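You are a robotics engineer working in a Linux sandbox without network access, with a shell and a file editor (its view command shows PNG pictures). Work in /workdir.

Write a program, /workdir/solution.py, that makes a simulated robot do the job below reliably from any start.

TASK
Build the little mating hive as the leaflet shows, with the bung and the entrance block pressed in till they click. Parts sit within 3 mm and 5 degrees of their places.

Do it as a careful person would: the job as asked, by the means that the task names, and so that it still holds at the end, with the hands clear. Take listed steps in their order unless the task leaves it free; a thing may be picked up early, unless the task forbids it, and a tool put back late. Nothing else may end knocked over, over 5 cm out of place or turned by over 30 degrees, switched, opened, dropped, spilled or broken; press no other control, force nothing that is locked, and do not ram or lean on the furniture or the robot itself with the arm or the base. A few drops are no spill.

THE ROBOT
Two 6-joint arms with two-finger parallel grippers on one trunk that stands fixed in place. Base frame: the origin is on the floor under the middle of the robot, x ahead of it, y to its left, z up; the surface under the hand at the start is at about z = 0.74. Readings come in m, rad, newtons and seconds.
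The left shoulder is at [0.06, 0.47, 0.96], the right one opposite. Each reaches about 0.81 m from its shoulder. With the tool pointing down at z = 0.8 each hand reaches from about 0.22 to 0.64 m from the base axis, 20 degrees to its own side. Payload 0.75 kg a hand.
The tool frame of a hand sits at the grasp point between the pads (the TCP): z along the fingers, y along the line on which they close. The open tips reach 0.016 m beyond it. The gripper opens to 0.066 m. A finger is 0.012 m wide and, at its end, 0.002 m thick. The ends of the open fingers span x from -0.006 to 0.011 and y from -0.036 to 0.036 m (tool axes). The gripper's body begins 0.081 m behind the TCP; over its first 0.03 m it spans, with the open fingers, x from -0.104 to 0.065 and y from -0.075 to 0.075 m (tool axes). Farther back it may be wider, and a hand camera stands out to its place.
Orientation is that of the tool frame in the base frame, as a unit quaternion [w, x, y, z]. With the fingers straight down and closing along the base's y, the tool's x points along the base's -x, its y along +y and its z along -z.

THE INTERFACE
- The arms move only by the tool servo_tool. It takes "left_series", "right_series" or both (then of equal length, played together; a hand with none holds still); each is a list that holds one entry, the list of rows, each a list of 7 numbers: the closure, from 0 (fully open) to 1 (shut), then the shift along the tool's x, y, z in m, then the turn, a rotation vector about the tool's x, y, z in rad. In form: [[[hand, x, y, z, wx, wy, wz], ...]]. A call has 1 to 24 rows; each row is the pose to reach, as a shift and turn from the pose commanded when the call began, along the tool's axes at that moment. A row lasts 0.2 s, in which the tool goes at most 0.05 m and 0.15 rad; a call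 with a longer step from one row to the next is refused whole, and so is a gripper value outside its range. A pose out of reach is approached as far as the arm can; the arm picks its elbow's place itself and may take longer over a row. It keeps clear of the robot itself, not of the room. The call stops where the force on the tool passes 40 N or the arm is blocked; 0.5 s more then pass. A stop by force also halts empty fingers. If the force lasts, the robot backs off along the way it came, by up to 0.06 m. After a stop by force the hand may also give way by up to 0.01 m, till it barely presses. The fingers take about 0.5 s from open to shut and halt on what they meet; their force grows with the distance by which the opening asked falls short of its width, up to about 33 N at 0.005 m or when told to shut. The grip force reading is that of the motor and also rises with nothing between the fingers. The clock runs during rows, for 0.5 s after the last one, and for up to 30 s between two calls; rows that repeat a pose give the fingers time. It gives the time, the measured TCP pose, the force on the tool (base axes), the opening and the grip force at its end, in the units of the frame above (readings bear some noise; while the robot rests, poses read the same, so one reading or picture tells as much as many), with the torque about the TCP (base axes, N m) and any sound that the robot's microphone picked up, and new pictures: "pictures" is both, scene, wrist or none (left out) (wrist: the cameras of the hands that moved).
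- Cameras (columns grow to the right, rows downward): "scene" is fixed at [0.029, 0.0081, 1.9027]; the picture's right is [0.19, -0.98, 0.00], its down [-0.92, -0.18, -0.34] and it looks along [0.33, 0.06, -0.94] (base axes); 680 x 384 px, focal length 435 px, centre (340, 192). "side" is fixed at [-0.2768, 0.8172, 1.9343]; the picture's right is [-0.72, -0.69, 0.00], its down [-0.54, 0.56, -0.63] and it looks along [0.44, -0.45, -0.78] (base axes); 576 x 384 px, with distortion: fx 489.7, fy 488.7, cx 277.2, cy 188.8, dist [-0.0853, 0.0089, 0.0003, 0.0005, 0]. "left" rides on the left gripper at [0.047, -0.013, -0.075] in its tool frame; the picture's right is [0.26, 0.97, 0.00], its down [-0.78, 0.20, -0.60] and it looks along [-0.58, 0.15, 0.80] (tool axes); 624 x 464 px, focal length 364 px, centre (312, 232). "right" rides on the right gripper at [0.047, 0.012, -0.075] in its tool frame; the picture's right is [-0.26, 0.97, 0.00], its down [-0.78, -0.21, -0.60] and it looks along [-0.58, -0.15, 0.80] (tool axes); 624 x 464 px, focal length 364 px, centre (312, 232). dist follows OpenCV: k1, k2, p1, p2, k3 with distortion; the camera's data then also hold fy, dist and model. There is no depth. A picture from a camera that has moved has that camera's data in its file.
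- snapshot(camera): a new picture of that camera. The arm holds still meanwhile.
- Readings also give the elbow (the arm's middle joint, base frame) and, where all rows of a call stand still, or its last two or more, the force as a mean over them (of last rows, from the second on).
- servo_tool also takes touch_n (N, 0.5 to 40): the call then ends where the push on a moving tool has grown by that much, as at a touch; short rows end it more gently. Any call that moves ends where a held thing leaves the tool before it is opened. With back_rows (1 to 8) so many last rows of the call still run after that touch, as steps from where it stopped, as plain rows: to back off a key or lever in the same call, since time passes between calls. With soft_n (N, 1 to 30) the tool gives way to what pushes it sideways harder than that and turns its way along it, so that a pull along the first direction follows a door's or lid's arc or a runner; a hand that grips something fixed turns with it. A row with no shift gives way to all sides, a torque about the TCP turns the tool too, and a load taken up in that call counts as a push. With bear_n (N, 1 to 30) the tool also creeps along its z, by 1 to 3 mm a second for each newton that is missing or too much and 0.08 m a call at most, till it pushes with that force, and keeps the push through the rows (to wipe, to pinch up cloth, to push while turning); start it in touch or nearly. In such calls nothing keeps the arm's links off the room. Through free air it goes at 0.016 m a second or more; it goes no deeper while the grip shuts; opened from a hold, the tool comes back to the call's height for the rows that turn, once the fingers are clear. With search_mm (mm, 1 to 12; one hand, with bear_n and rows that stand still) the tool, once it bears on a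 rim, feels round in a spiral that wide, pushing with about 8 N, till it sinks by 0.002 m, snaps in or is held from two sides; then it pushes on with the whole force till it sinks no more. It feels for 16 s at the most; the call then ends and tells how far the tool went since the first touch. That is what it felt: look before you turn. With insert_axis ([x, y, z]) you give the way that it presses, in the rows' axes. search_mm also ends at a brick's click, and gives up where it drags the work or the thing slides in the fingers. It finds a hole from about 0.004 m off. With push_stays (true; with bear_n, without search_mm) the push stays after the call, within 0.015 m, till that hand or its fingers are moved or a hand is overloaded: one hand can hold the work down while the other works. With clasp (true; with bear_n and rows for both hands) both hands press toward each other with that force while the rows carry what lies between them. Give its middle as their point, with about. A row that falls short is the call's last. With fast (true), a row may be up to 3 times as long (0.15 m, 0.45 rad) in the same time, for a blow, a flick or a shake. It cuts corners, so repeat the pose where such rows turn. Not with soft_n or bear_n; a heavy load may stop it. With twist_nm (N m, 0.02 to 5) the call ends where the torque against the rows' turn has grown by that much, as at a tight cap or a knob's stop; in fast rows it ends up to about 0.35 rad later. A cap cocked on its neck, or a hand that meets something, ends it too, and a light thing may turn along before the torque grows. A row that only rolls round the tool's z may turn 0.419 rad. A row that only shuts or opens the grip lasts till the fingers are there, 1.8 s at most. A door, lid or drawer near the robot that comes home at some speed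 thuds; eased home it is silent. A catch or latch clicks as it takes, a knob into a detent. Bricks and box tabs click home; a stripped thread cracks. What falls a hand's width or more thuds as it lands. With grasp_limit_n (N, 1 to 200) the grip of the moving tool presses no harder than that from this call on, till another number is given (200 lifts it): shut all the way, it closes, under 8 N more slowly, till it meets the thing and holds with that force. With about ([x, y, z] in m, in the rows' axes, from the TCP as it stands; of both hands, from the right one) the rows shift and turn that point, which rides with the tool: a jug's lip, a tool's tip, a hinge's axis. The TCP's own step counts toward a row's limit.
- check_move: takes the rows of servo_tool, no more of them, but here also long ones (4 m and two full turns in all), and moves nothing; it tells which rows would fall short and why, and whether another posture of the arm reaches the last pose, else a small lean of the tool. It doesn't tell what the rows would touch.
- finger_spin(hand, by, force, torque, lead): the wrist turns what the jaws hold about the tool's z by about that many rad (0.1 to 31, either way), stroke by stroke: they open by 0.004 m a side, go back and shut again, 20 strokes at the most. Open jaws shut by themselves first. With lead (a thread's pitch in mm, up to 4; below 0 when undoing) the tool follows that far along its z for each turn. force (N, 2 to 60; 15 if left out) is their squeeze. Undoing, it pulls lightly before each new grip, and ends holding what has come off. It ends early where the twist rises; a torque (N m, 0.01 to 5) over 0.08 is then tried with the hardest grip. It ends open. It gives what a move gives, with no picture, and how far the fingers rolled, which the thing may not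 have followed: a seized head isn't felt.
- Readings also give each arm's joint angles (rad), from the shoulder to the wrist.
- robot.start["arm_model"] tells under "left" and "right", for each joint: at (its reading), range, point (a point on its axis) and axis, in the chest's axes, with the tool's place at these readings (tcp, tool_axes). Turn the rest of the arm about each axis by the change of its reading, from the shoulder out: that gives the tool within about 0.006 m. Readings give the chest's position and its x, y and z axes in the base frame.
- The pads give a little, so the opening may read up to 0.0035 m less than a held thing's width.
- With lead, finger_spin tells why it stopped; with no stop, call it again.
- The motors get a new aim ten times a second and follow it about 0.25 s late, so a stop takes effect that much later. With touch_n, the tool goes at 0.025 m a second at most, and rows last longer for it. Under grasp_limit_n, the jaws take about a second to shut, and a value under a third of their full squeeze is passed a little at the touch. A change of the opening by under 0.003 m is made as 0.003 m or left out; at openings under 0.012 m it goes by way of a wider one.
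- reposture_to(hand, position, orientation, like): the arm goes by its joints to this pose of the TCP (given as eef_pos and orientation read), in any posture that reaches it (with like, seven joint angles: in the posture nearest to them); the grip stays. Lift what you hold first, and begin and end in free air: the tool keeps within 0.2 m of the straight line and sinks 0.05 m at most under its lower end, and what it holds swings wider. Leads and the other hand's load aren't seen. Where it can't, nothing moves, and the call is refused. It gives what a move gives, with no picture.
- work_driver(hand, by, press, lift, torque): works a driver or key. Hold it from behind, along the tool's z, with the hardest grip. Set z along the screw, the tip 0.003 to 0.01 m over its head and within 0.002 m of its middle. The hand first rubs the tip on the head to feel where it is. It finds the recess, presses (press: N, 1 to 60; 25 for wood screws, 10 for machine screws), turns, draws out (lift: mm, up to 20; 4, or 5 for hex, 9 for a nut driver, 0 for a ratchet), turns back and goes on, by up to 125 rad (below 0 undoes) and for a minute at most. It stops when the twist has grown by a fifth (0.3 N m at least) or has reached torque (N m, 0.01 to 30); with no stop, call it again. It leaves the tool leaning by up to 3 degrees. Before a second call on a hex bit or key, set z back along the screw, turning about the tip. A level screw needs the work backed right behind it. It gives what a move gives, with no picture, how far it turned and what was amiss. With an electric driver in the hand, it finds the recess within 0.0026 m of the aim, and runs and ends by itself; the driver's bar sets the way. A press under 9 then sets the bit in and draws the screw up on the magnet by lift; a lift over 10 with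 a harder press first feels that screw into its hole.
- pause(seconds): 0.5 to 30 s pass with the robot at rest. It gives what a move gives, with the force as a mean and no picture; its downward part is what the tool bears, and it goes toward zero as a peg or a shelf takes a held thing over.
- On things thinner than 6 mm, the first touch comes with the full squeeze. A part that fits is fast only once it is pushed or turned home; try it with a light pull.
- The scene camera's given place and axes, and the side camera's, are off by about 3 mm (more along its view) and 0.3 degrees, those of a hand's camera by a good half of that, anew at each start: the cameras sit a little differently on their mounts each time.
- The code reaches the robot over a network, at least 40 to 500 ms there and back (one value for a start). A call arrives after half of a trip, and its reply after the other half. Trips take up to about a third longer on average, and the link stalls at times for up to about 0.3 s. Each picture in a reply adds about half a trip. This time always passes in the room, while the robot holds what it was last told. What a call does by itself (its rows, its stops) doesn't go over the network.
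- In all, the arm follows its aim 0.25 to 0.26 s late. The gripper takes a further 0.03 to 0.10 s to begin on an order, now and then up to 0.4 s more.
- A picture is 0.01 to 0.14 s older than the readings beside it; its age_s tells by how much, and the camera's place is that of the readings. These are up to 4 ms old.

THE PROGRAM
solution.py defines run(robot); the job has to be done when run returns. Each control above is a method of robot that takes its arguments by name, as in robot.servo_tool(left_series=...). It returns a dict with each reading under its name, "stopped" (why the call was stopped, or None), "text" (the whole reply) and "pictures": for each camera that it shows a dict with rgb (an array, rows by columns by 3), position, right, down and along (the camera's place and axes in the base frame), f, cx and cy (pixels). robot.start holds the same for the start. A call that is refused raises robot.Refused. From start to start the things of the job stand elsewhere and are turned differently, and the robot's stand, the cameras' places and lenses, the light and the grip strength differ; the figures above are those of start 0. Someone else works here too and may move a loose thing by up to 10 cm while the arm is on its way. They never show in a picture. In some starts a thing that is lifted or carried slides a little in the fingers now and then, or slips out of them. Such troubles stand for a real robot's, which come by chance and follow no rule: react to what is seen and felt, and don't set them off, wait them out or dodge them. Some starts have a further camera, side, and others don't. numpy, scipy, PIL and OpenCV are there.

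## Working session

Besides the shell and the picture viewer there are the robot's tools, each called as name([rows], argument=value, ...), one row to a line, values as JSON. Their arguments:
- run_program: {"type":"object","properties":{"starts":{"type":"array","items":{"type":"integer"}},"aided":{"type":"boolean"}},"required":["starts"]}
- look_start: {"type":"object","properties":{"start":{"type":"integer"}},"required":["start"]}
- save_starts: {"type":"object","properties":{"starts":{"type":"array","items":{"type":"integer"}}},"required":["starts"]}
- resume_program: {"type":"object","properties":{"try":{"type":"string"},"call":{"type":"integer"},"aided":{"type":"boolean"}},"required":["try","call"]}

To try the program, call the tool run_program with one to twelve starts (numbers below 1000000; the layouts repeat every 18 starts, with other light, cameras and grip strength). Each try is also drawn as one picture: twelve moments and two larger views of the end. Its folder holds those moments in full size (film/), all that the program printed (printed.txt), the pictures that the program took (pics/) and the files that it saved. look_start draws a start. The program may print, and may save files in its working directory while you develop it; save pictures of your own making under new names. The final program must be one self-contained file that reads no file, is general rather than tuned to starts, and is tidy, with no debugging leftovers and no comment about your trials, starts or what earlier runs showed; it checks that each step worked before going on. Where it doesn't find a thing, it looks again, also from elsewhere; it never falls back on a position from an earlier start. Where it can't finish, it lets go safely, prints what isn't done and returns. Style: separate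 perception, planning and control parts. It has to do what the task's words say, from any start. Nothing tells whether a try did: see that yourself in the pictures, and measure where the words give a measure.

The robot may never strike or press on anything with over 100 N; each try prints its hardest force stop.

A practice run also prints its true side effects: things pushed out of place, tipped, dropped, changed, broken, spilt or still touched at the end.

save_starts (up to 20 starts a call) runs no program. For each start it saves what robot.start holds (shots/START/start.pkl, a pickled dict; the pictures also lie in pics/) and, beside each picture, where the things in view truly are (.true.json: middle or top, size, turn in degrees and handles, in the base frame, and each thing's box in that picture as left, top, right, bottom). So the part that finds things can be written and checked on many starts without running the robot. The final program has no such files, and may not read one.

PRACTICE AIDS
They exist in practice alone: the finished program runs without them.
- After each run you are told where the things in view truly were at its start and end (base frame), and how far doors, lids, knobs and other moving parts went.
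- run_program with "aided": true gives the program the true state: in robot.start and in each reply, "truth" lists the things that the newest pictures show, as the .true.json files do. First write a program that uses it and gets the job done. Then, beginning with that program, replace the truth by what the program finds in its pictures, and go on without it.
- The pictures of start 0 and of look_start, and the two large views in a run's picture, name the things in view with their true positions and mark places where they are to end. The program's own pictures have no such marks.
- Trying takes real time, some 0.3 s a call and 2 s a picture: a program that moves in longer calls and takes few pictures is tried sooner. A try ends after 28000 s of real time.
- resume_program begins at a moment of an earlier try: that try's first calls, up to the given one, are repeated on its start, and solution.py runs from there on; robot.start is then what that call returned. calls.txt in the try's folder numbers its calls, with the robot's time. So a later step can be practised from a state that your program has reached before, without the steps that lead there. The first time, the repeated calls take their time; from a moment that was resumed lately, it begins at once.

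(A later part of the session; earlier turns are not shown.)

```bash
cd /workdir/dev; cat src/40_planning.py; sed -n 1,215p src/45_plans.py
```

```text
# ============================================================ planning

class Trouble(Exception):
    """A step didn't go as planned; it may be tried again."""


PARKED = np.array([-0.9, -0.6, 2.2, 0.0, 1.5, 0.0])
READY = np.array([0.1, -0.75, 2.1, 0.0, 1.6, 0.0])


def box_distance(points, boxes):
    """The distance from each point to the nearest box, below zero inside one."""
    beyond = np.abs(points[..., None, :] - boxes.mean(2)) - np.diff(boxes)[..., 0] / 2
    outside = np.sqrt((np.maximum(beyond, 0) ** 2).sum(-1))
    return (outside + np.minimum(beyond.max(-1), 0)).min(-1)


def arm_boxes(hand, q, opening):
    """An arm as obstacles: each is the way from the base into a frame, and boxes in that frame."""
    frames = hand.kin.frames(q)
    link = np.array([[(-0.045, 0.045), (-0.05, 0.05), (-0.03, 0.33)]])
    return [(inverse(frames[1]), link + [[(0, 0.05), (0, 0), (0, 0)]]),
            (inverse(frames[3]), link), (inverse(frames[6]), gripper_boxes(opening))]


class Room:
    """What one arm has to keep clear of."""

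    FAR = 0.05

    def __init__(self, world, hand, skip=(), opening=None, held=None, other_arm=True):
        self.kin = hand.kin
        riders = world.riders(hand)
        if held is None:
            held = [(thing, world.relative(thing, hand)) for thing in riders]
        self.points = np.concatenate([skin(gripper_boxes(hand.opening if opening is None else opening))]
                                     + [apply(at, thing.shape.skin) for thing, at in held])
        self.obstacles = [(np.eye(4), ROBOT_BOXES)] + [(np.eye(4), box[None]) for box in world.keep_out]
        for thing in world.known():
            if thing not in riders and thing not in skip:
                self.add(thing, world.pose(thing))
        if other_arm:
            other = world.other(hand)
            self.add_arm(other, world.joints(other), other.opening)

    def add(self, thing, at):
        self.obstacles.append((inverse(at), thing.shape.bulk))

    def add_arm(self, hand, q, opening):
        self.obstacles += arm_boxes(hand, q, opening)

    def clearance(self, q):
        """The gap to the nearest obstacle for each posture, FAR at the most."""
        frames = self.kin.frames(np.atleast_2d(q))
        forearm = apply(frames[3], [(0, 0, z) for z in np.linspace(0, 0.3, 7)])
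        points = np.concatenate([apply(frames[6], self.points), forearm], 1)
        girth = np.r_[np.zeros(len(self.points)), np.full(7, 0.05)]
        gaps = np.minimum(points[..., 2] - TABLE - girth, self.FAR)
        cloud = np.array(list(itertools.product(*zip(points.min((0, 1)), points.max((0, 1))))))
        for back, boxes in self.obstacles:
            low, high, corners = boxes[..., 0].min(0), boxes[..., 1].max(0), apply(back, cloud)
            if (corners.min(0) > high + 2 * self.FAR).any() or (corners.max(0) < low - 2 * self.FAR).any():
                continue
            local = apply(back, points)
            reach = (self.FAR + girth)[:, None]
            i, j = np.nonzero(((local > low - reach) & (local < high + reach)).all(-1))
            gaps[i, j] = np.minimum(gaps[i, j], box_distance(local[i, j], boxes) - girth[j])
        return gaps.min(1)

    def tool_clearance(self, tools):
        """The gap for each tool pose; none at all where the arm doesn't reach."""
        q = self.kin.inverse(tools)
        gaps, reached = np.full(q.shape[:-1], -1.0), ~np.isnan(q[..., 0])
        if reached.any():
            gaps[reached] = self.clearance(q[reached])
        return gaps

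    def route(self, start, goal, random):
        """A clear way between two postures, as a list of postures."""
        up, down = self._column(start), self._column(goal)
        return [*up[1:], *self._link(up[-1], down[-1], random), *down[-2::-1]]

    def _column(self, q):
        """The postures from a tight one straight up to where there is room, if it gets no tighter on the way."""
        tools = shift(z=np.arange(0, 0.16, 0.01)) @ self.kin.forward(q)
        gaps = self.tool_clearance(tools)
        count = np.argmax(gaps > 0.02) + 1
        column = self.kin.inverse(tools[:count])
        is_clear = gaps[:count].min() > gaps[0] - 0.003 and strain(column).max() < strain(q) + 3
        return column if is_clear else q[None]

    def _link(self, start, goal, random):
        ends = self.clearance([start, goal])
        raised = [np.clip(q + np.array([0, -1, 0.4, 0, 0.6, 0]) * back, self.kin.LOW, self.kin.HIGH)
                  for q in (start, goal) for back in (0.2, 0.45, 0.8)]
        lifted = [self.kin.inverse(shift(z=z) @ self.kin.forward(q))
                  for q in (start, goal) for z in (0.04, 0.1)]
        nodes = [start, goal] + raised + [q for q in lifted if not np.isnan(q[0])]
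        for margin in (0.03, 0.02, 0.012):
            way = self._search(np.array(nodes), ends, margin)
            if way:
                return way
            share = random.uniform(-0.1, 1.1, (12, 6))
            nodes += list(np.clip(raised[1] + share * (raised[4] - raised[1]) + random.normal(0, 0.25, (12, 6)),
                                  self.kin.LOW + 0.2, self.kin.HIGH - 0.05))
        raise Trouble('no clear way for the arm')

    def _search(self, nodes, ends, margin):
        """A* over straight joint moves. Close to its ends a way may be as tight as they are."""
        nodes = nodes[np.r_[True, True, self.clearance(nodes[2:]) > min(margin, ends.min())]]
        lengths = np.linalg.norm((nodes[:, None] - nodes) * JOINT_REACH, axis=2) + 0.03
        queue, done = [(0.0, 0.0, [0])], set()
        while queue:
            _, cost, way = heapq.heappop(queue)
            last = way[-1]
            if last in done:
                continue
            if len(way) > 1:
                q = np.linspace(nodes[way[-2]], nodes[last], int(lengths[way[-2], last] / 0.02) + 3)
                away = np.linalg.norm((q[:, None] - nodes[:2]) * JOINT_REACH, axis=2)
                needed = np.minimum(margin, (ends - 0.003 + 0.15 * away).min(1))
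                if any((self.clearance(q[k::3]) < needed[k::3]).any() for k in range(3)):
                    continue
            if last == 1:
                return list(nodes[way[1:]])
            done.add(last)
            for k in set(range(len(nodes))) - done:
                total = cost + lengths[last, k]
                heapq.heappush(queue, (total + lengths[k, 1], total, way + [k]))
        return None


JOINT_REACH = np.array([0.5, 0.5, 0.4, 0.25, 0.25, 0.12])


def strain(q):
    """How awkward a posture is: a stretched elbow, a straight wrist, a joint near its end."""
    cost = (6 * np.maximum(1.25 - q[..., 2], 0) ** 2 + 40 * np.maximum(0.8 - q[..., 2], 0) ** 2
            + 30 * np.maximum(0.45 - q[..., 4], 0) ** 2 + 30 * np.maximum(q[..., 4] - 1.9, 0) ** 2
            + 30 * np.maximum(q[..., 2] - 2.7, 0) ** 2 + 30 * np.maximum(np.abs(q[..., 5]) - 2.6, 0) ** 2
            + np.maximum(np.abs(q[..., 3]) - 1.3, 0) ** 2)
    return np.where(np.isnan(cost), np.inf, cost)


# Where the fingers grip and where they end, in the tool frame.
PAD, TIP = mm(3, 0, 12), mm(3, 0, 16)


def tightness(gap, least, ample):
    """The cost of a narrow gap."""
    return np.where(gap < least, np.inf, np.maximum(ample - gap, 0) / (ample - least))


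class Grips:
    """The ways to hold a kind of part: tool poses in its frame, and what each one costs.

    pads: (x, y, z, cost) of the point between the fingertips, in millimetres.
    headings: turns of the closing line from the part's y; leans: turns about that line.
    """

    def __init__(self, kind, width, pads, headings, leans, best_lean=0):
        self.width, self.tools, self.costs = width / 1000, [], []
        self.opening = self.width + (0.03 if kind == 'floor' else 0.014)
        body = skin(gripper_boxes(self.opening)[np.r_[3:6, 9:17]])
        for (*pad, cost), heading, lean, flip in itertools.product(pads, headings, leans, (0, np.pi)):
            tool = (mm(*pad) @ turn(2, np.radians(heading)) @ turn(1, np.radians(lean))
                    @ turn(2, flip) @ DOWN @ inverse(PAD))
            if box_distance(apply(tool, body), SHAPES[kind].bulk).min() > 0.003:
                self.tools.append(tool)
                self.costs.append(cost + 0.25 * ((lean - best_lean) / 30) ** 2)
        self.tools, self.costs = np.array(self.tools), np.array(self.costs)

    def nearest(self, tool):
        """The number of the grip that is most like a tool pose."""
        return np.linalg.norm(((self.tools - tool) @ PAD)[:, :3] * [0.03, 0.03, 0.03, 1], axis=(1, 2)).argmin()

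    def pair_costs(self):
        """What it costs to have two grips at once, by the gap between the hands."""
        boxes, pads = gripper_boxes(self.opening), self.tools @ PAD
        points, gaps = skin(boxes[np.r_[1:6, 12:17]], 0.03), np.zeros((len(pads), len(pads)))
        for tool, pad, row in zip(self.tools, pads, gaps):
            apart = (np.linalg.norm((pads - pad)[:, :3, 3], axis=1) > 0.02) & (pads[:, :3, 2] @ pad[:3, 2] < 0.7)
            apart &= ((pads - pad)[:, :3, 3] * (pads - pad)[:, :3, 2]).sum(1) < 0
            row[apart] = box_distance(apply(inverse(tool) @ self.tools[apart], points), boxes).min(1, initial=1)
        return tightness(np.minimum(gaps, gaps.T), 0.007, 0.016)


BAR_PADS = [(0, y, -9 if abs(y) > 30 else -7, abs(y) / 30) for y in (-43, -22, -12, 0, 12, 22, 43)]
GRIPS = {kind: Grips(kind, *rest) for kind, *rest in [
    ('floor', 26, [(107 * i, 60 * j, 122, 0) for i, j in CORNERS], (0, 90), range(-40, 41, 10)),
    ('back wall', 17, [(4, -4, 77, 0)], (0,), range(-30, 31, 10)),
    ('front wall', 17, [(4, 4, 77, 0)], (0,), range(-30, 31, 10)),
    ('end wall', 9, [(0, 0, 80, 0)], (0,), range(-24, 25, 8)),
    ('block', 48, [(0, -9, 9, 0)], (90,), range(-40, 41, 8)),
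    ('feeder', 6, [(0, 0, 84, 0)], (0,), range(-16, 17, 8)),
    ('excluder', 12, BAR_PADS, (90,), range(-55, 56, 11)),
    ('frame', 16, BAR_PADS, (90,), range(-55, 56, 11)),
    ('crown', 17, [(0, 0, 15, 0)], (0,), range(-30, 31, 10)),
    ('bung', 31.5, [(0, 0, 13.5, 0)], range(0, 180, 30), range(-20, 21, 10)),
    ('roof', 22, [(x, 0, 37, abs(x) / 25) for x in range(-45, 46, 15)], (0,), range(-40, 41, 10)),
]}

# The heights over its place at which a part can catch on a rim, and how many of its turns look alike.
GATES = {'back wall': [0.124], 'front wall': [0.124], 'end wall': [0.124], 'block': [0.0],
         'feeder': [0.124, 0.1, 0.0], 'excluder': [0.099, 0.016], 'frame': [0.092, 0.016],
         'crown': [0.024], 'bung': [0.0073], 'roof': [0.018]}
ALIKE = {'end wall': 2, 'feeder': 2, 'excluder': 2, 'frame': 2, 'roof': 2, 'bung': 12}


def list_braces():
    """Tool poses, in the floor's frame, that set the shut fingertips against the back wall."""
    height, heading, lean, roll = (a.ravel() for a in np.meshgrid(
        [50, 65, 80], np.radians(range(-40, 41, 10)), np.radians(range(40, 81, 10)), np.arange(4) * np.pi / 2))
    tools = mm(0, 65.3, height) @ turn(2, heading) @ turn(0, -lean) @ turn(2, roll) @ DOWN @ inverse(TIP)
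    points = apply(tools, skin(gripper_boxes(0)[np.r_[2:6, 8:17]], 0.012))
    hive = np.r_[SHAPES['floor'].bulk, [[(-0.1, 0.1), (-0.0643, 0.0643), (0, 0.116)]]]
    gaps = np.array([min(box_distance(some, hive).min(), some[:, 2].min() - 0.01) for some in points])
    costs = 0.3 * tightness(gaps, 0.0, 0.004) + (height - 50) / 100
    return tools[np.isfinite(costs)], costs[np.isfinite(costs)]


BRACES, BRACE_COSTS = list_braces()


def places_of(thing):
    """The poses on the floor in which a part is in its place."""
    count = ALIKE.get(thing.kind, 1)
    return PLACES[thing.name] @ turn(2, 2 * np.pi * np.arange(count) / count)


def misfit(thing, at):
    """How far a pose on the floor is from a part's place, as a share of what is accepted."""
    middle = thing.shape.middle
    offsets = [to_vector(inverse(place @ middle) @ at @ middle) for place in places_of(thing)]
    return min(max(np.linalg.norm(off[:3]) / 0.0026, np.linalg.norm(off[3:]) / 0.07) for off in offsets)


def effort(kin, tools, rise=0.0):
    """The worse of the strains at a tool pose and some way above it."""
    cost = strain(kin.inverse(tools))
    return np.maximum(cost, strain(kin.inverse(shift(z=rise) @ tools))) if rise else cost


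def crowding_gaps(name, tools):
    """For tool poses in a part's frame, the gap at its place to the parts that go in before it."""
    step, gaps = list(PLACES).index(name), []
    for _, kind, place in [(None, 'floor', np.eye(4))] + LEAFLET[:step]:
        loose = kind == 'feeder'
        boxes = gripper_boxes(GRIPS[KINDS[name]].width + (0.008 if loose else 0.002))
        points = np.r_[skin(boxes, 0.015), skin(boxes[np.r_[0:3, 6:9]], 0.004)]
        points = apply(inverse(place) @ PLACES[name] @ tools, points)
        gaps.append(box_distance(points, SHAPES[kind].bulk).min(-1) - 0.003 * loose)
    return np.min(gaps, axis=0)


@functools.cache
def crowding_costs(name):
    """What each grip on a part costs at its place."""
    grips = GRIPS[KINDS[name]]
    return grips.costs + 0.5 * tightness(crowding_gaps(name, grips.tools), 0.0005, 0.004)


def is_cramped(world, thing):
    """Whether a part sits so askew in the fingers that they would meet the hive before it is home."""
    return crowding_gaps(thing.name, world.relative(thing.parent, thing)) < -0.002


def fitting_costs(kin, thing, floors):
    """For each pose of the floor and each grip, what it costs to fit a part."""
    tools = places_of(thing)[:, None] @ GRIPS[thing.kind].tools
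    cost = effort(kin, floors[..., None, None, :, :] @ tools, GATES[thing.kind][0] + 0.02)
    return cost.min(-2) + crowding_costs(thing.name)


def picking_costs(world, hand, thing, station=None):
    """For each grip, what it costs to lift a part from where it is, and the tool's pose in its frame.

    Where the arm falls short, the tool may be tipped; the part then swings into line as it is lifted.
    """
    grips, at = GRIPS[thing.kind], world.pose(thing)
    tilts = np.radians([0, -6, 6, -12, 12, -17, 17, -22, 22])
    depth = thing.shape.bounds[2, 1] - (grips.tools[0] @ PAD)[2, 3]
    raised = grips.width / 2 * np.abs(np.sin(tilts)) * (thing.parent is not world['rack'])
    tools = (shift(z=raised) @ grips.tools[:, None] @ PAD
             @ turn(0, tilts) @ shift(y=-depth / 2 * np.sin(tilts)) @ inverse(PAD))
    cost = effort(hand.kin, at @ tools, 0.03) + (tilts / np.radians(12)) ** 2 + 0.4 * (tilts != 0)
    tools = tools[np.arange(len(tools)), cost.argmin(1)]
    gaps = hand_room(world, hand, thing, station).tool_clearance(at @ tools)
    return cost.min(1) + 0.3 * tightness(gaps, 0.0005, 0.005), tools


def hand_room(world, hand, thing, station=None):
    """The room for an open hand that takes a thing or lets it go, with the hive at its station if given."""
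    skip = [thing] + [world['floor']] * (station is not None)
    room = Room(world, hand, skip, GRIPS[thing.kind].opening, held=[], other_arm=False)
    if station is not None:
        room.obstacles.append((inverse(station), SHAPES['floor'].bounds[None]))
    return room


def cheapest(costs, limit=60):
    """The indices of the lowest finite costs, in their order."""
    order = np.argsort(costs, axis=None)[:limit]
    return [np.unravel_index(k, costs.shape) for k in order if np.isfinite(costs.flat[k])]


def meeting_costs(world, thing, offers):
    """What passing a part on costs for each of the right hand's grips, of the left's, and each pose."""
    left, right = (world.hands[name] for name in HANDS)
    grips = GRIPS[thing.kind]
    x, y, yaw = np.meshgrid([0.3, 0.36, 0.42], [-0.12, -0.04, 0.04], np.radians(np.arange(0, 360, 15)))
    poses = (shift(x, y, 0.92 - thing.shape.bounds[2, 0]) @ turn(2, yaw)).reshape(-1, 4, 4)
    taking = (effort(left.kin, poses @ grips.tools[:, None], 0.04)
              + fitting_costs(left.kin, thing, world.pose(world['floor']))[:, None])
    giving = effort(right.kin, poses @ grips.tools[offers, None], 0.04)
    return giving[:, None] + grips.pair_costs[offers, :, None] + taking, poses


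def footprint(boxes, step=0.024):
    """Points spread over the ground that some boxes cover."""
    flat = np.array(boxes)
    flat[:, 2] = 0
    return np.unique(skin(flat, step), axis=0)


class GapMap:
    """The distance over the table to the nearest of some boxes, given as (pose, boxes)."""

    CELL, ORIGIN, SIZE = 0.004, np.array([0.0, -0.6]), (250, 370)

    def __init__(self, obstacles):
        free = np.ones(self.SIZE, 'u1')
        for at, boxes in obstacles:
            for xs, ys, _ in boxes:
                corners = apply(at, np.c_[xs[[0, 0, 1, 1]], ys[[0, 1, 1, 0]], np.zeros(4)])
                cv2.fillConvexPoly(free, self.cells(corners)[:, ::-1].copy(), 0)
        self.gaps = self.CELL * (cv2.distanceTransform(free, cv2.DIST_L2, 5)
                                 - cv2.distanceTransform(1 - free, cv2.DIST_L2, 5))

    def cells(self, points):
        return np.round((points[..., :2] - self.ORIGIN) / self.CELL).astype('i4')

    def gap(self, poses, points):
        """The least distance of some points, for each pose of their frame."""
        cells = np.clip(self.cells(apply(poses, points)), 0, np.subtract(self.SIZE, 1))
        return self.gaps[cells[..., 0], cells[..., 1]].min(-1)


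class Floorplan:
    """The floor's cheapest way over the table to a station where the left arm can fit every part."""

    XS, YS = np.arange(0.32, 0.68, 0.02), np.arange(-0.06, 0.38, 0.02)
    YAWS = np.radians(np.arange(-180, 180, 15))
    MOVABLE = {'crown': 0.9, 'feeder': 0.3, 'block': 0.3, 'bung': 0.3}
    BASE = SHAPES['floor'].bulk[:2]
    PORCH = np.array([[(-0.07, 0.07), (-0.205, 0.17), (0, 0)]])

    def __init__(self, world):
```

```bash
cd /workdir/dev; cat src/62_handling.py src/66_job.py
```

```text
class Unseen(Trouble):
    """The fingers hold a part, but the cameras cannot tell how."""


class Handling:
    """Takes parts up, passes them on and sets them down."""

    def __init__(self, rig, lookout):
        self.rig, self.world, self.lookout = rig, rig.world, lookout

    def reach(self, arm, thing, tool, opening, look):
        """Brings the open fingers round a thing, checking on it from just above."""
        back = shift(z=-0.045)
        arm.prepare(opening)
        arm.travel(arm.solve(self.world.pose(thing) @ tool @ back))
        for _ in range(3):
            look()
            off = np.linalg.norm(arm.error(self.world.pose(thing) @ tool @ back)[:3])
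            if off > 0.03:
                raise Trouble(f'the {thing.name} has moved')
            if off < 0.005:
                break
            arm.straight(self.world.pose(thing) @ tool @ back)
        goal = self.world.pose(thing) @ tool
        arm.straight(goal @ shift(z=-0.03), 0.01)
        arm.settle(goal @ shift(z=-0.03), 0.0015, tries=2)
        arm.straight(goal, 0.01)
        arm.settle(goal, 0.0015, tries=2)
        if arm.is_pressing:
            self.rig.relax([arm])
        if np.linalg.norm(arm.error(goal)[:3]) > 0.007:
            raise Trouble(f'the fingers do not get round the {thing.name}')

    def reach_down(self, arm, thing, tool):
        """Reaches for a thing that stands on the table or on another."""
        def look():
            if not self.lookout.confirm(thing, [self.rig.picture(arm.hand.name)]):
                raise Trouble(f'the {thing.name} is not under the hand')

        self.reach(arm, thing, tool, GRIPS[thing.kind].opening, look)

    @staticmethod
    def shut_on(arm, thing, limit=200):
        width = GRIPS[thing.kind].width
        arm.grip(0, grasp_limit_n=limit)
        if not width - 0.0045 < arm.hand.opening < width + (0.003 if limit == 200 else 0.012):
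            raise Trouble(f'the fingers have missed the {thing.name}')

    def take_hold(self, arm, thing, grip, limit=200):
        """Shuts the fingers and takes the thing to be held in the given grip."""
        self.shut_on(arm, thing, limit)
        off = to_vector(inverse(grip @ PAD) @ self.world.relative(arm.hand, thing) @ PAD) * [1, 0, 1, 0, 1, 0]
        pad = grip @ PAD @ from_vector(off)
        self.world.put(thing, arm.hand, PAD @ inverse(pad), GRIPPED * (1 if limit == 200 else 2), pad)

    def loosen(self, thing, share):
        """Allows for a held part having moved in the fingers."""
        self.world.doubt(thing, GRIPPED * share, self.world.relative(thing.parent, thing) @ PAD)

    @staticmethod
    def has_slipped(thing):
        return thing.parent.opening < GRIPS[thing.kind].width - 0.0045

    def check_held(self, thing, pictures):
        """Finds how a part sits in the fingers now."""
        world, hand = self.world, thing.parent
        if self.has_slipped(thing):
            raise Trouble(f'the {thing.name} has slipped from the fingers')
        held, spread = world.relative(thing, hand), GRIPPED * [3, 1, 3, 1.5, 3, 1.5]
        guesses = PAD @ turn(1, np.array([0, -0.15, 0.15, -0.35, 0.35])) @ inverse(PAD) @ held
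        for unanimous in (True, False)[:len(pictures)]:
            if (world.fit([thing], pictures, unanimous=unanimous)
                    or world.search([thing], pictures, hand, guesses, spread, inverse(held) @ PAD, unanimous=unanimous)):
                return
        if not world.fit([thing], pictures, 0.6):
            raise Unseen(f'the {thing.name} is not seen in the fingers')

    def ease_out(self, arm, thing, tool, grip):
        """Lifts a part with the hand tipped: the grip stays light till the part has swung into line."""
        at, slotted, clear = self.world.pose(thing), thing.parent is self.world['rack'], arm.pose[2, 3] + 0.026
        self.take_hold(arm, thing, grip, 10)
        if slotted:
            pad, wrist = (grip @ PAD)[:3, 3], arm.kin.HAND + PAD[2, 3]
            foot, lean = shift(*pad[:2]), to_vector(tool @ inverse(grip)) * [0, 0, 0, 1, 1, 1]
            leaning = shift(z=0.012) @ foot @ from_vector(lean * wrist / (wrist + pad[2])) @ inverse(foot)
            arm.straight(at @ leaning @ grip, 0.003, free=False)
        arm.lift((0.016 if slotted else 0.028) * self.world.pose(thing)[:3, 2], 0.004, 0.008)
        for _ in range(2):
            if arm.pose[2, 3] < clear - 0.003:
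                arm.lift([0, 0, clear + 0.002 - arm.pose[2, 3]], step=0.008)
        arm.grip(0, grasp_limit_n=200)

    def pick(self, arm, thing, number, tool):
        """Lifts a part clear of its support, in the grip of this number."""
        world, grip = self.world, GRIPS[thing.kind].tools[number]
        self.reach_down(arm, thing, tool)
        rise = 0.03 if thing.parent is None else 0.14 if thing.parent.kind == 'floor' else 0.11
        if thing.parent is world['rack']:
            for wall in set(world.riders(thing.parent)) - {thing}:
                world.doubt(wall, JOLTED)
        if np.allclose(tool, grip):
            self.take_hold(arm, thing, grip)
            arm.lift([0, 0, 0.028], 0.015, 0.008)
        else:
            self.ease_out(arm, thing, tool, grip)
        arm.lift((rise - 0.028) * world.pose(thing)[:3, 2])
        self.check_held(thing, [self.rig.picture(arm.hand.name)])

    def let_go(self, arm, thing, support, at, spread, gap=0.012):
        """Opens the fingers, leaves the thing on its support, and draws back."""
        self.world.put(thing, support, at, spread)
        with contextlib.suppress(Stopped):
            self.rig.relax([arm])
        arm.grip(GRIPS[thing.kind].width + gap)
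        arm.lift(-0.05 * arm.pose[:3, 2], 0.03)

    def set_down(self, arm, thing, at):
        def tool(rise):
            return shift(z=rise) @ at @ self.world.relative(arm.hand, thing)

        arm.travel(arm.solve(tool(0.035)))
        with contextlib.suppress(Unseen):
            self.check_held(thing, [self.rig.picture(arm.hand.name)])
        with contextlib.suppress(Stopped):
            arm.straight(tool(0.008), 0.01)
            arm.straight(tool(-0.003), 0.005, free=False)
        now = self.world.pose(thing)
        self.let_go(arm, thing, None, shift(*now[:2, 3], at[2, 3]) @ turn(2, yaw_of(now)), 0.5 * LYING)

    def pass_on(self, thing):
        """The right hand gives the part that it holds to the left."""
        world, grips = self.world, GRIPS[thing.kind]
        left, right = self.rig.arms.values()
        held = world.relative(right.hand, thing)
        costs, poses = meeting_costs(world, thing, [grips.nearest(held)])
        room = Room(world, right.hand, other_arm=False)
        for _, k, i in cheapest(costs):
            if room.tool_clearance(poses[i] @ held) > 0.025:
                break
        else:
            raise Trouble(f'no place to pass the {thing.name} on')
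        self.make_way(left, right, right.solve(poses[i] @ held))
        right.travel(right.solve(poses[i] @ held))
        self.loosen(thing, 0.5)
        self.reach(left, thing, grips.tools[k], grips.opening,
                   lambda: self.check_held(thing, [self.rig.picture(name) for name in HANDS]))
        self.take_hold(left, thing, grips.tools[k])
        self.loosen(thing, 1)
        right.grip(grips.opening + 0.01)
        right.lift(-0.06 * right.pose[:3, 2], 0.03)

    def make_way(self, arm, mover, posture):
        """Draws an arm back if the other one needs its place."""
        room = Room(self.world, arm.hand)
        room.add_arm(mover.hand, posture, mover.hand.opening)
        for thing in self.world.riders(mover.hand):
            room.add(thing, mover.kin.forward(posture) @ self.world.relative(thing, mover.hand))
        if room.clearance(arm.q)[0] < 0.04:
            arm.travel(READY)

    def get_clear(self, arm):
        """Takes a hand away from whatever it was at, and notes if it has lost its part."""
        world = self.world
        for thing in world.riders(arm.hand):
            arm.grip(0, grasp_limit_n=200)
            if self.has_slipped(thing):
                world.forget(thing)
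            else:
                self.loosen(thing, 1)
                foot = apply(world.pose(thing), thing.shape.skin)[:, 2].min()
                rise = plan_rise(world, arm.hand, max(TABLE + 0.155 - foot, 0.01))
                return arm.lift([0, 0, rise + 0.001], step=0.01)
        arm.grip(arm.hand.opening + 0.01)
        room = Room(world, arm.hand)
        if room.clearance(arm.q)[0] < 0.02:
            arm.lift(plan_retreat(room, arm.pose))


class Job:
    """Goes through the leaflet. Each step starts from what is known, so it can be taken up again."""

    PASSED_ON = ('excluder', 'frame', 'roof')
    TRIES = 6

    def __init__(self, robot):
        self.world = World()
        self.rig = Rig(robot, self.world)
        self.left, self.right = self.rig.arms.values()
        self.lookout = Lookout(self.rig)
        self.handling = Handling(self.rig, self.lookout)
        self.floor = self.world['floor']
        self.plan, self.station_cost = Floorplan(self.world), 0.0

    def is_done(self, thing):
        if thing.kind in ('block', 'bung'):
            return thing.clicked and thing.parent is self.floor
        return thing.parent is self.floor and misfit(thing, self.world.relative(thing, self.floor)) < 1

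    def to_do(self):
        return [self.world[name] for name in PLACES if not self.is_done(self.world[name])]

    def park_part(self, thing, way):
        """Sets a part down out of the floor's way, where the left hand can take it as it needs to."""
        arm = self.rig.arms[plan_parking(self.world, thing, way)[0].name]
        self.lookout.locate(thing, arm)
        hand, number, tool, at = plan_parking(self.world, thing, way)
        if hand is arm.hand:
            self.handling.pick(arm, thing, number, tool)
            self.handling.set_down(arm, thing, at)

    def put_back(self):
        """Sets down whatever the hands hold."""
        for arm in self.rig.arms.values():
            for thing in self.world.riders(arm.hand):
                self.handling.set_down(arm, thing, plan_setting_down(self.world, thing))

    def drag(self, way):
        """Draws the floor some way over the table, by one of its posts."""
        world, arm, floor = self.world, self.left, self.floor
        self.lookout.clear_for(arm)
        tool, poses = plan_stroke(world, way)
        self.handling.reach_down(arm, floor, tool)
        self.handling.shut_on(arm, floor)
        start, held = world.pose(floor), world.relative(floor, arm.hand)
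        corners = np.r_[start[None], poses] @ inverse(held)
        with contextlib.suppress(Stopped):
            arm.follow(arm.solve(np.concatenate([line(a, b) for a, b in zip(corners, corners[1:])])), 0.008, False, 3)
        at = arm.pose @ held
        at = on_table(*at[:2, 3], yaw_of(at))
        self.handling.let_go(arm, floor, None, at, LYING, FULL_OPENING)
        self.lookout.view_thing(arm, floor)
        post = shift(*(tool @ PAD)[:2, 3])
        lag = np.sign(wrap(yaw_of(start) - yaw_of(at))) * np.radians([4, 12, -4, 20, 28, -12])
        guesses = at @ post @ turn(2, lag) @ inverse(post)
        if not world.search(self.lookout.group(floor), [self.rig.picture('left')], None, guesses, LYING, post):
            self.lookout.locate(floor, arm)

    def bring_floor(self):
        """Clears the way and draws the floor to its station."""
        world = self.world
        self.put_back()
        for name in self.plan.MOVABLE:
            if world[name].local is None:
                self.lookout.find_fallen(world[name])
        for _ in range(16):
            self.lookout.glance()
            way, gain = self.plan.plan()
            arrived = gain < 0.45
            if arrived:
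                way = world.pose(self.floor)[None]
            in_way = [thing for thing in self.plan.movable() if is_in_way(world, thing, way, 0 if arrived else 0.014)
                      or not arrived and is_awkward(world, thing, way[-1])]
            if in_way:
                self.park_part(in_way[0], way)
            elif arrived:
                break
            else:
                self.drag(way)
        self.station_cost = self.plan.work_cost(world.pose(self.floor))

    def take(self, thing):
        """Picks a part up: with the left hand if it can take it as its place asks, or else with the right."""
        world, station = self.world, self.world.pose(self.floor)
        for _ in range(3):
            if thing.parent is None and thing.kind not in self.PASSED_ON and is_awkward(world, thing, station):
                self.park_part(thing, station[None])
        onward = {self.left: fitting_costs(self.left.kin, thing, station)}
        if thing.kind in self.PASSED_ON:
            onward[self.right] = meeting_costs(world, thing, slice(None))[0].min((1, 2)) + 0.3 * GRIPS[thing.kind].costs
        arm = min(onward, key=lambda arm: (picking_costs(world, arm.hand, thing)[0] + onward[arm]).min())
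        self.lookout.locate(thing, arm)
        costs, tools = picking_costs(world, arm.hand, thing)
        for number, in cheapest(costs + onward[arm], 1):
            return self.handling.pick(arm, thing, number, tools[number])
        raise Trouble(f'the {thing.name} cannot be reached')

    def build(self, thing):
        """Gets a part from wherever it is into its place."""
        world = self.world
        if thing.local is None:
            self.lookout.find_fallen(thing)
        if self.is_done(thing):
            return
        if thing.parent is self.left.hand and thing.name not in SLOTS and is_cramped(world, thing):
            self.put_back()
        method = {'block': BlockFitting, 'bung': BungFitting}.get(thing.kind, Fitting)
        sticks = thing.parent is self.floor and method is not Fitting and method(self, thing).has_entered()
        if not (isinstance(thing.parent, Hand) or sticks):
            self.lookout.glance()
            is_open = world['crown'].parent is not self.floor
            if is_open and self.plan.work_cost(world.pose(self.floor)) > self.station_cost + 2:
                self.bring_floor()
            self.take(thing)
        if thing.parent is self.right.hand:
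            self.handling.pass_on(thing)
        method(self, thing).fit()
        if not self.is_done(thing):
            raise Trouble(f'the {thing.name} is not in its place')

    def recover(self, thoroughly):
        """Gets the hands clear after trouble and, if asked, looks over the whole table again."""
        arms = sorted(self.rig.arms.values(), key=lambda arm: len(self.world.riders(arm.hand)))
        for count, arm in enumerate(2 * arms):
            if count < len(arms):
                with contextlib.suppress(Trouble):
                    self.handling.get_clear(arm)
            with contextlib.suppress(Trouble):
                arm.withdraw(READY)
        if thoroughly and self.floor.local is not None:
            with contextlib.suppress(Trouble):
                self.lookout.park()
                self.lookout.glance()
                self.lookout.calibrate(0.15)

    def attempt(self, step, *arguments):
        for count in range(self.TRIES):
            try:
                return step(*arguments)
            except Trouble as trouble:
                print(f'{trouble}.')
                self.recover(thoroughly=count % 2 == 1)
        raise Trouble('it has been tried often enough')

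    def work(self):
        self.attempt(self.lookout.first_survey)
        self.attempt(self.bring_floor)
        for _ in range(len(LEAFLET) + 3):
            if self.to_do():
                self.attempt(self.build, self.to_do()[0])

    def finish(self):
        """Leaves the hands empty and clear, and tells how the job stands."""
        for step in (self.put_back, self.lookout.park):
            with contextlib.suppress(Trouble):
                step()
        left_over = ', '.join(thing.name for thing in self.to_do())
        print(f'Not done: {left_over}.' if left_over else 'The hive is built.')


def run(robot):
    job = Job(robot)
    try:
        job.work()
    except Trouble as trouble:
        print(f'Stopping: {trouble}.')
    job.finish()
```

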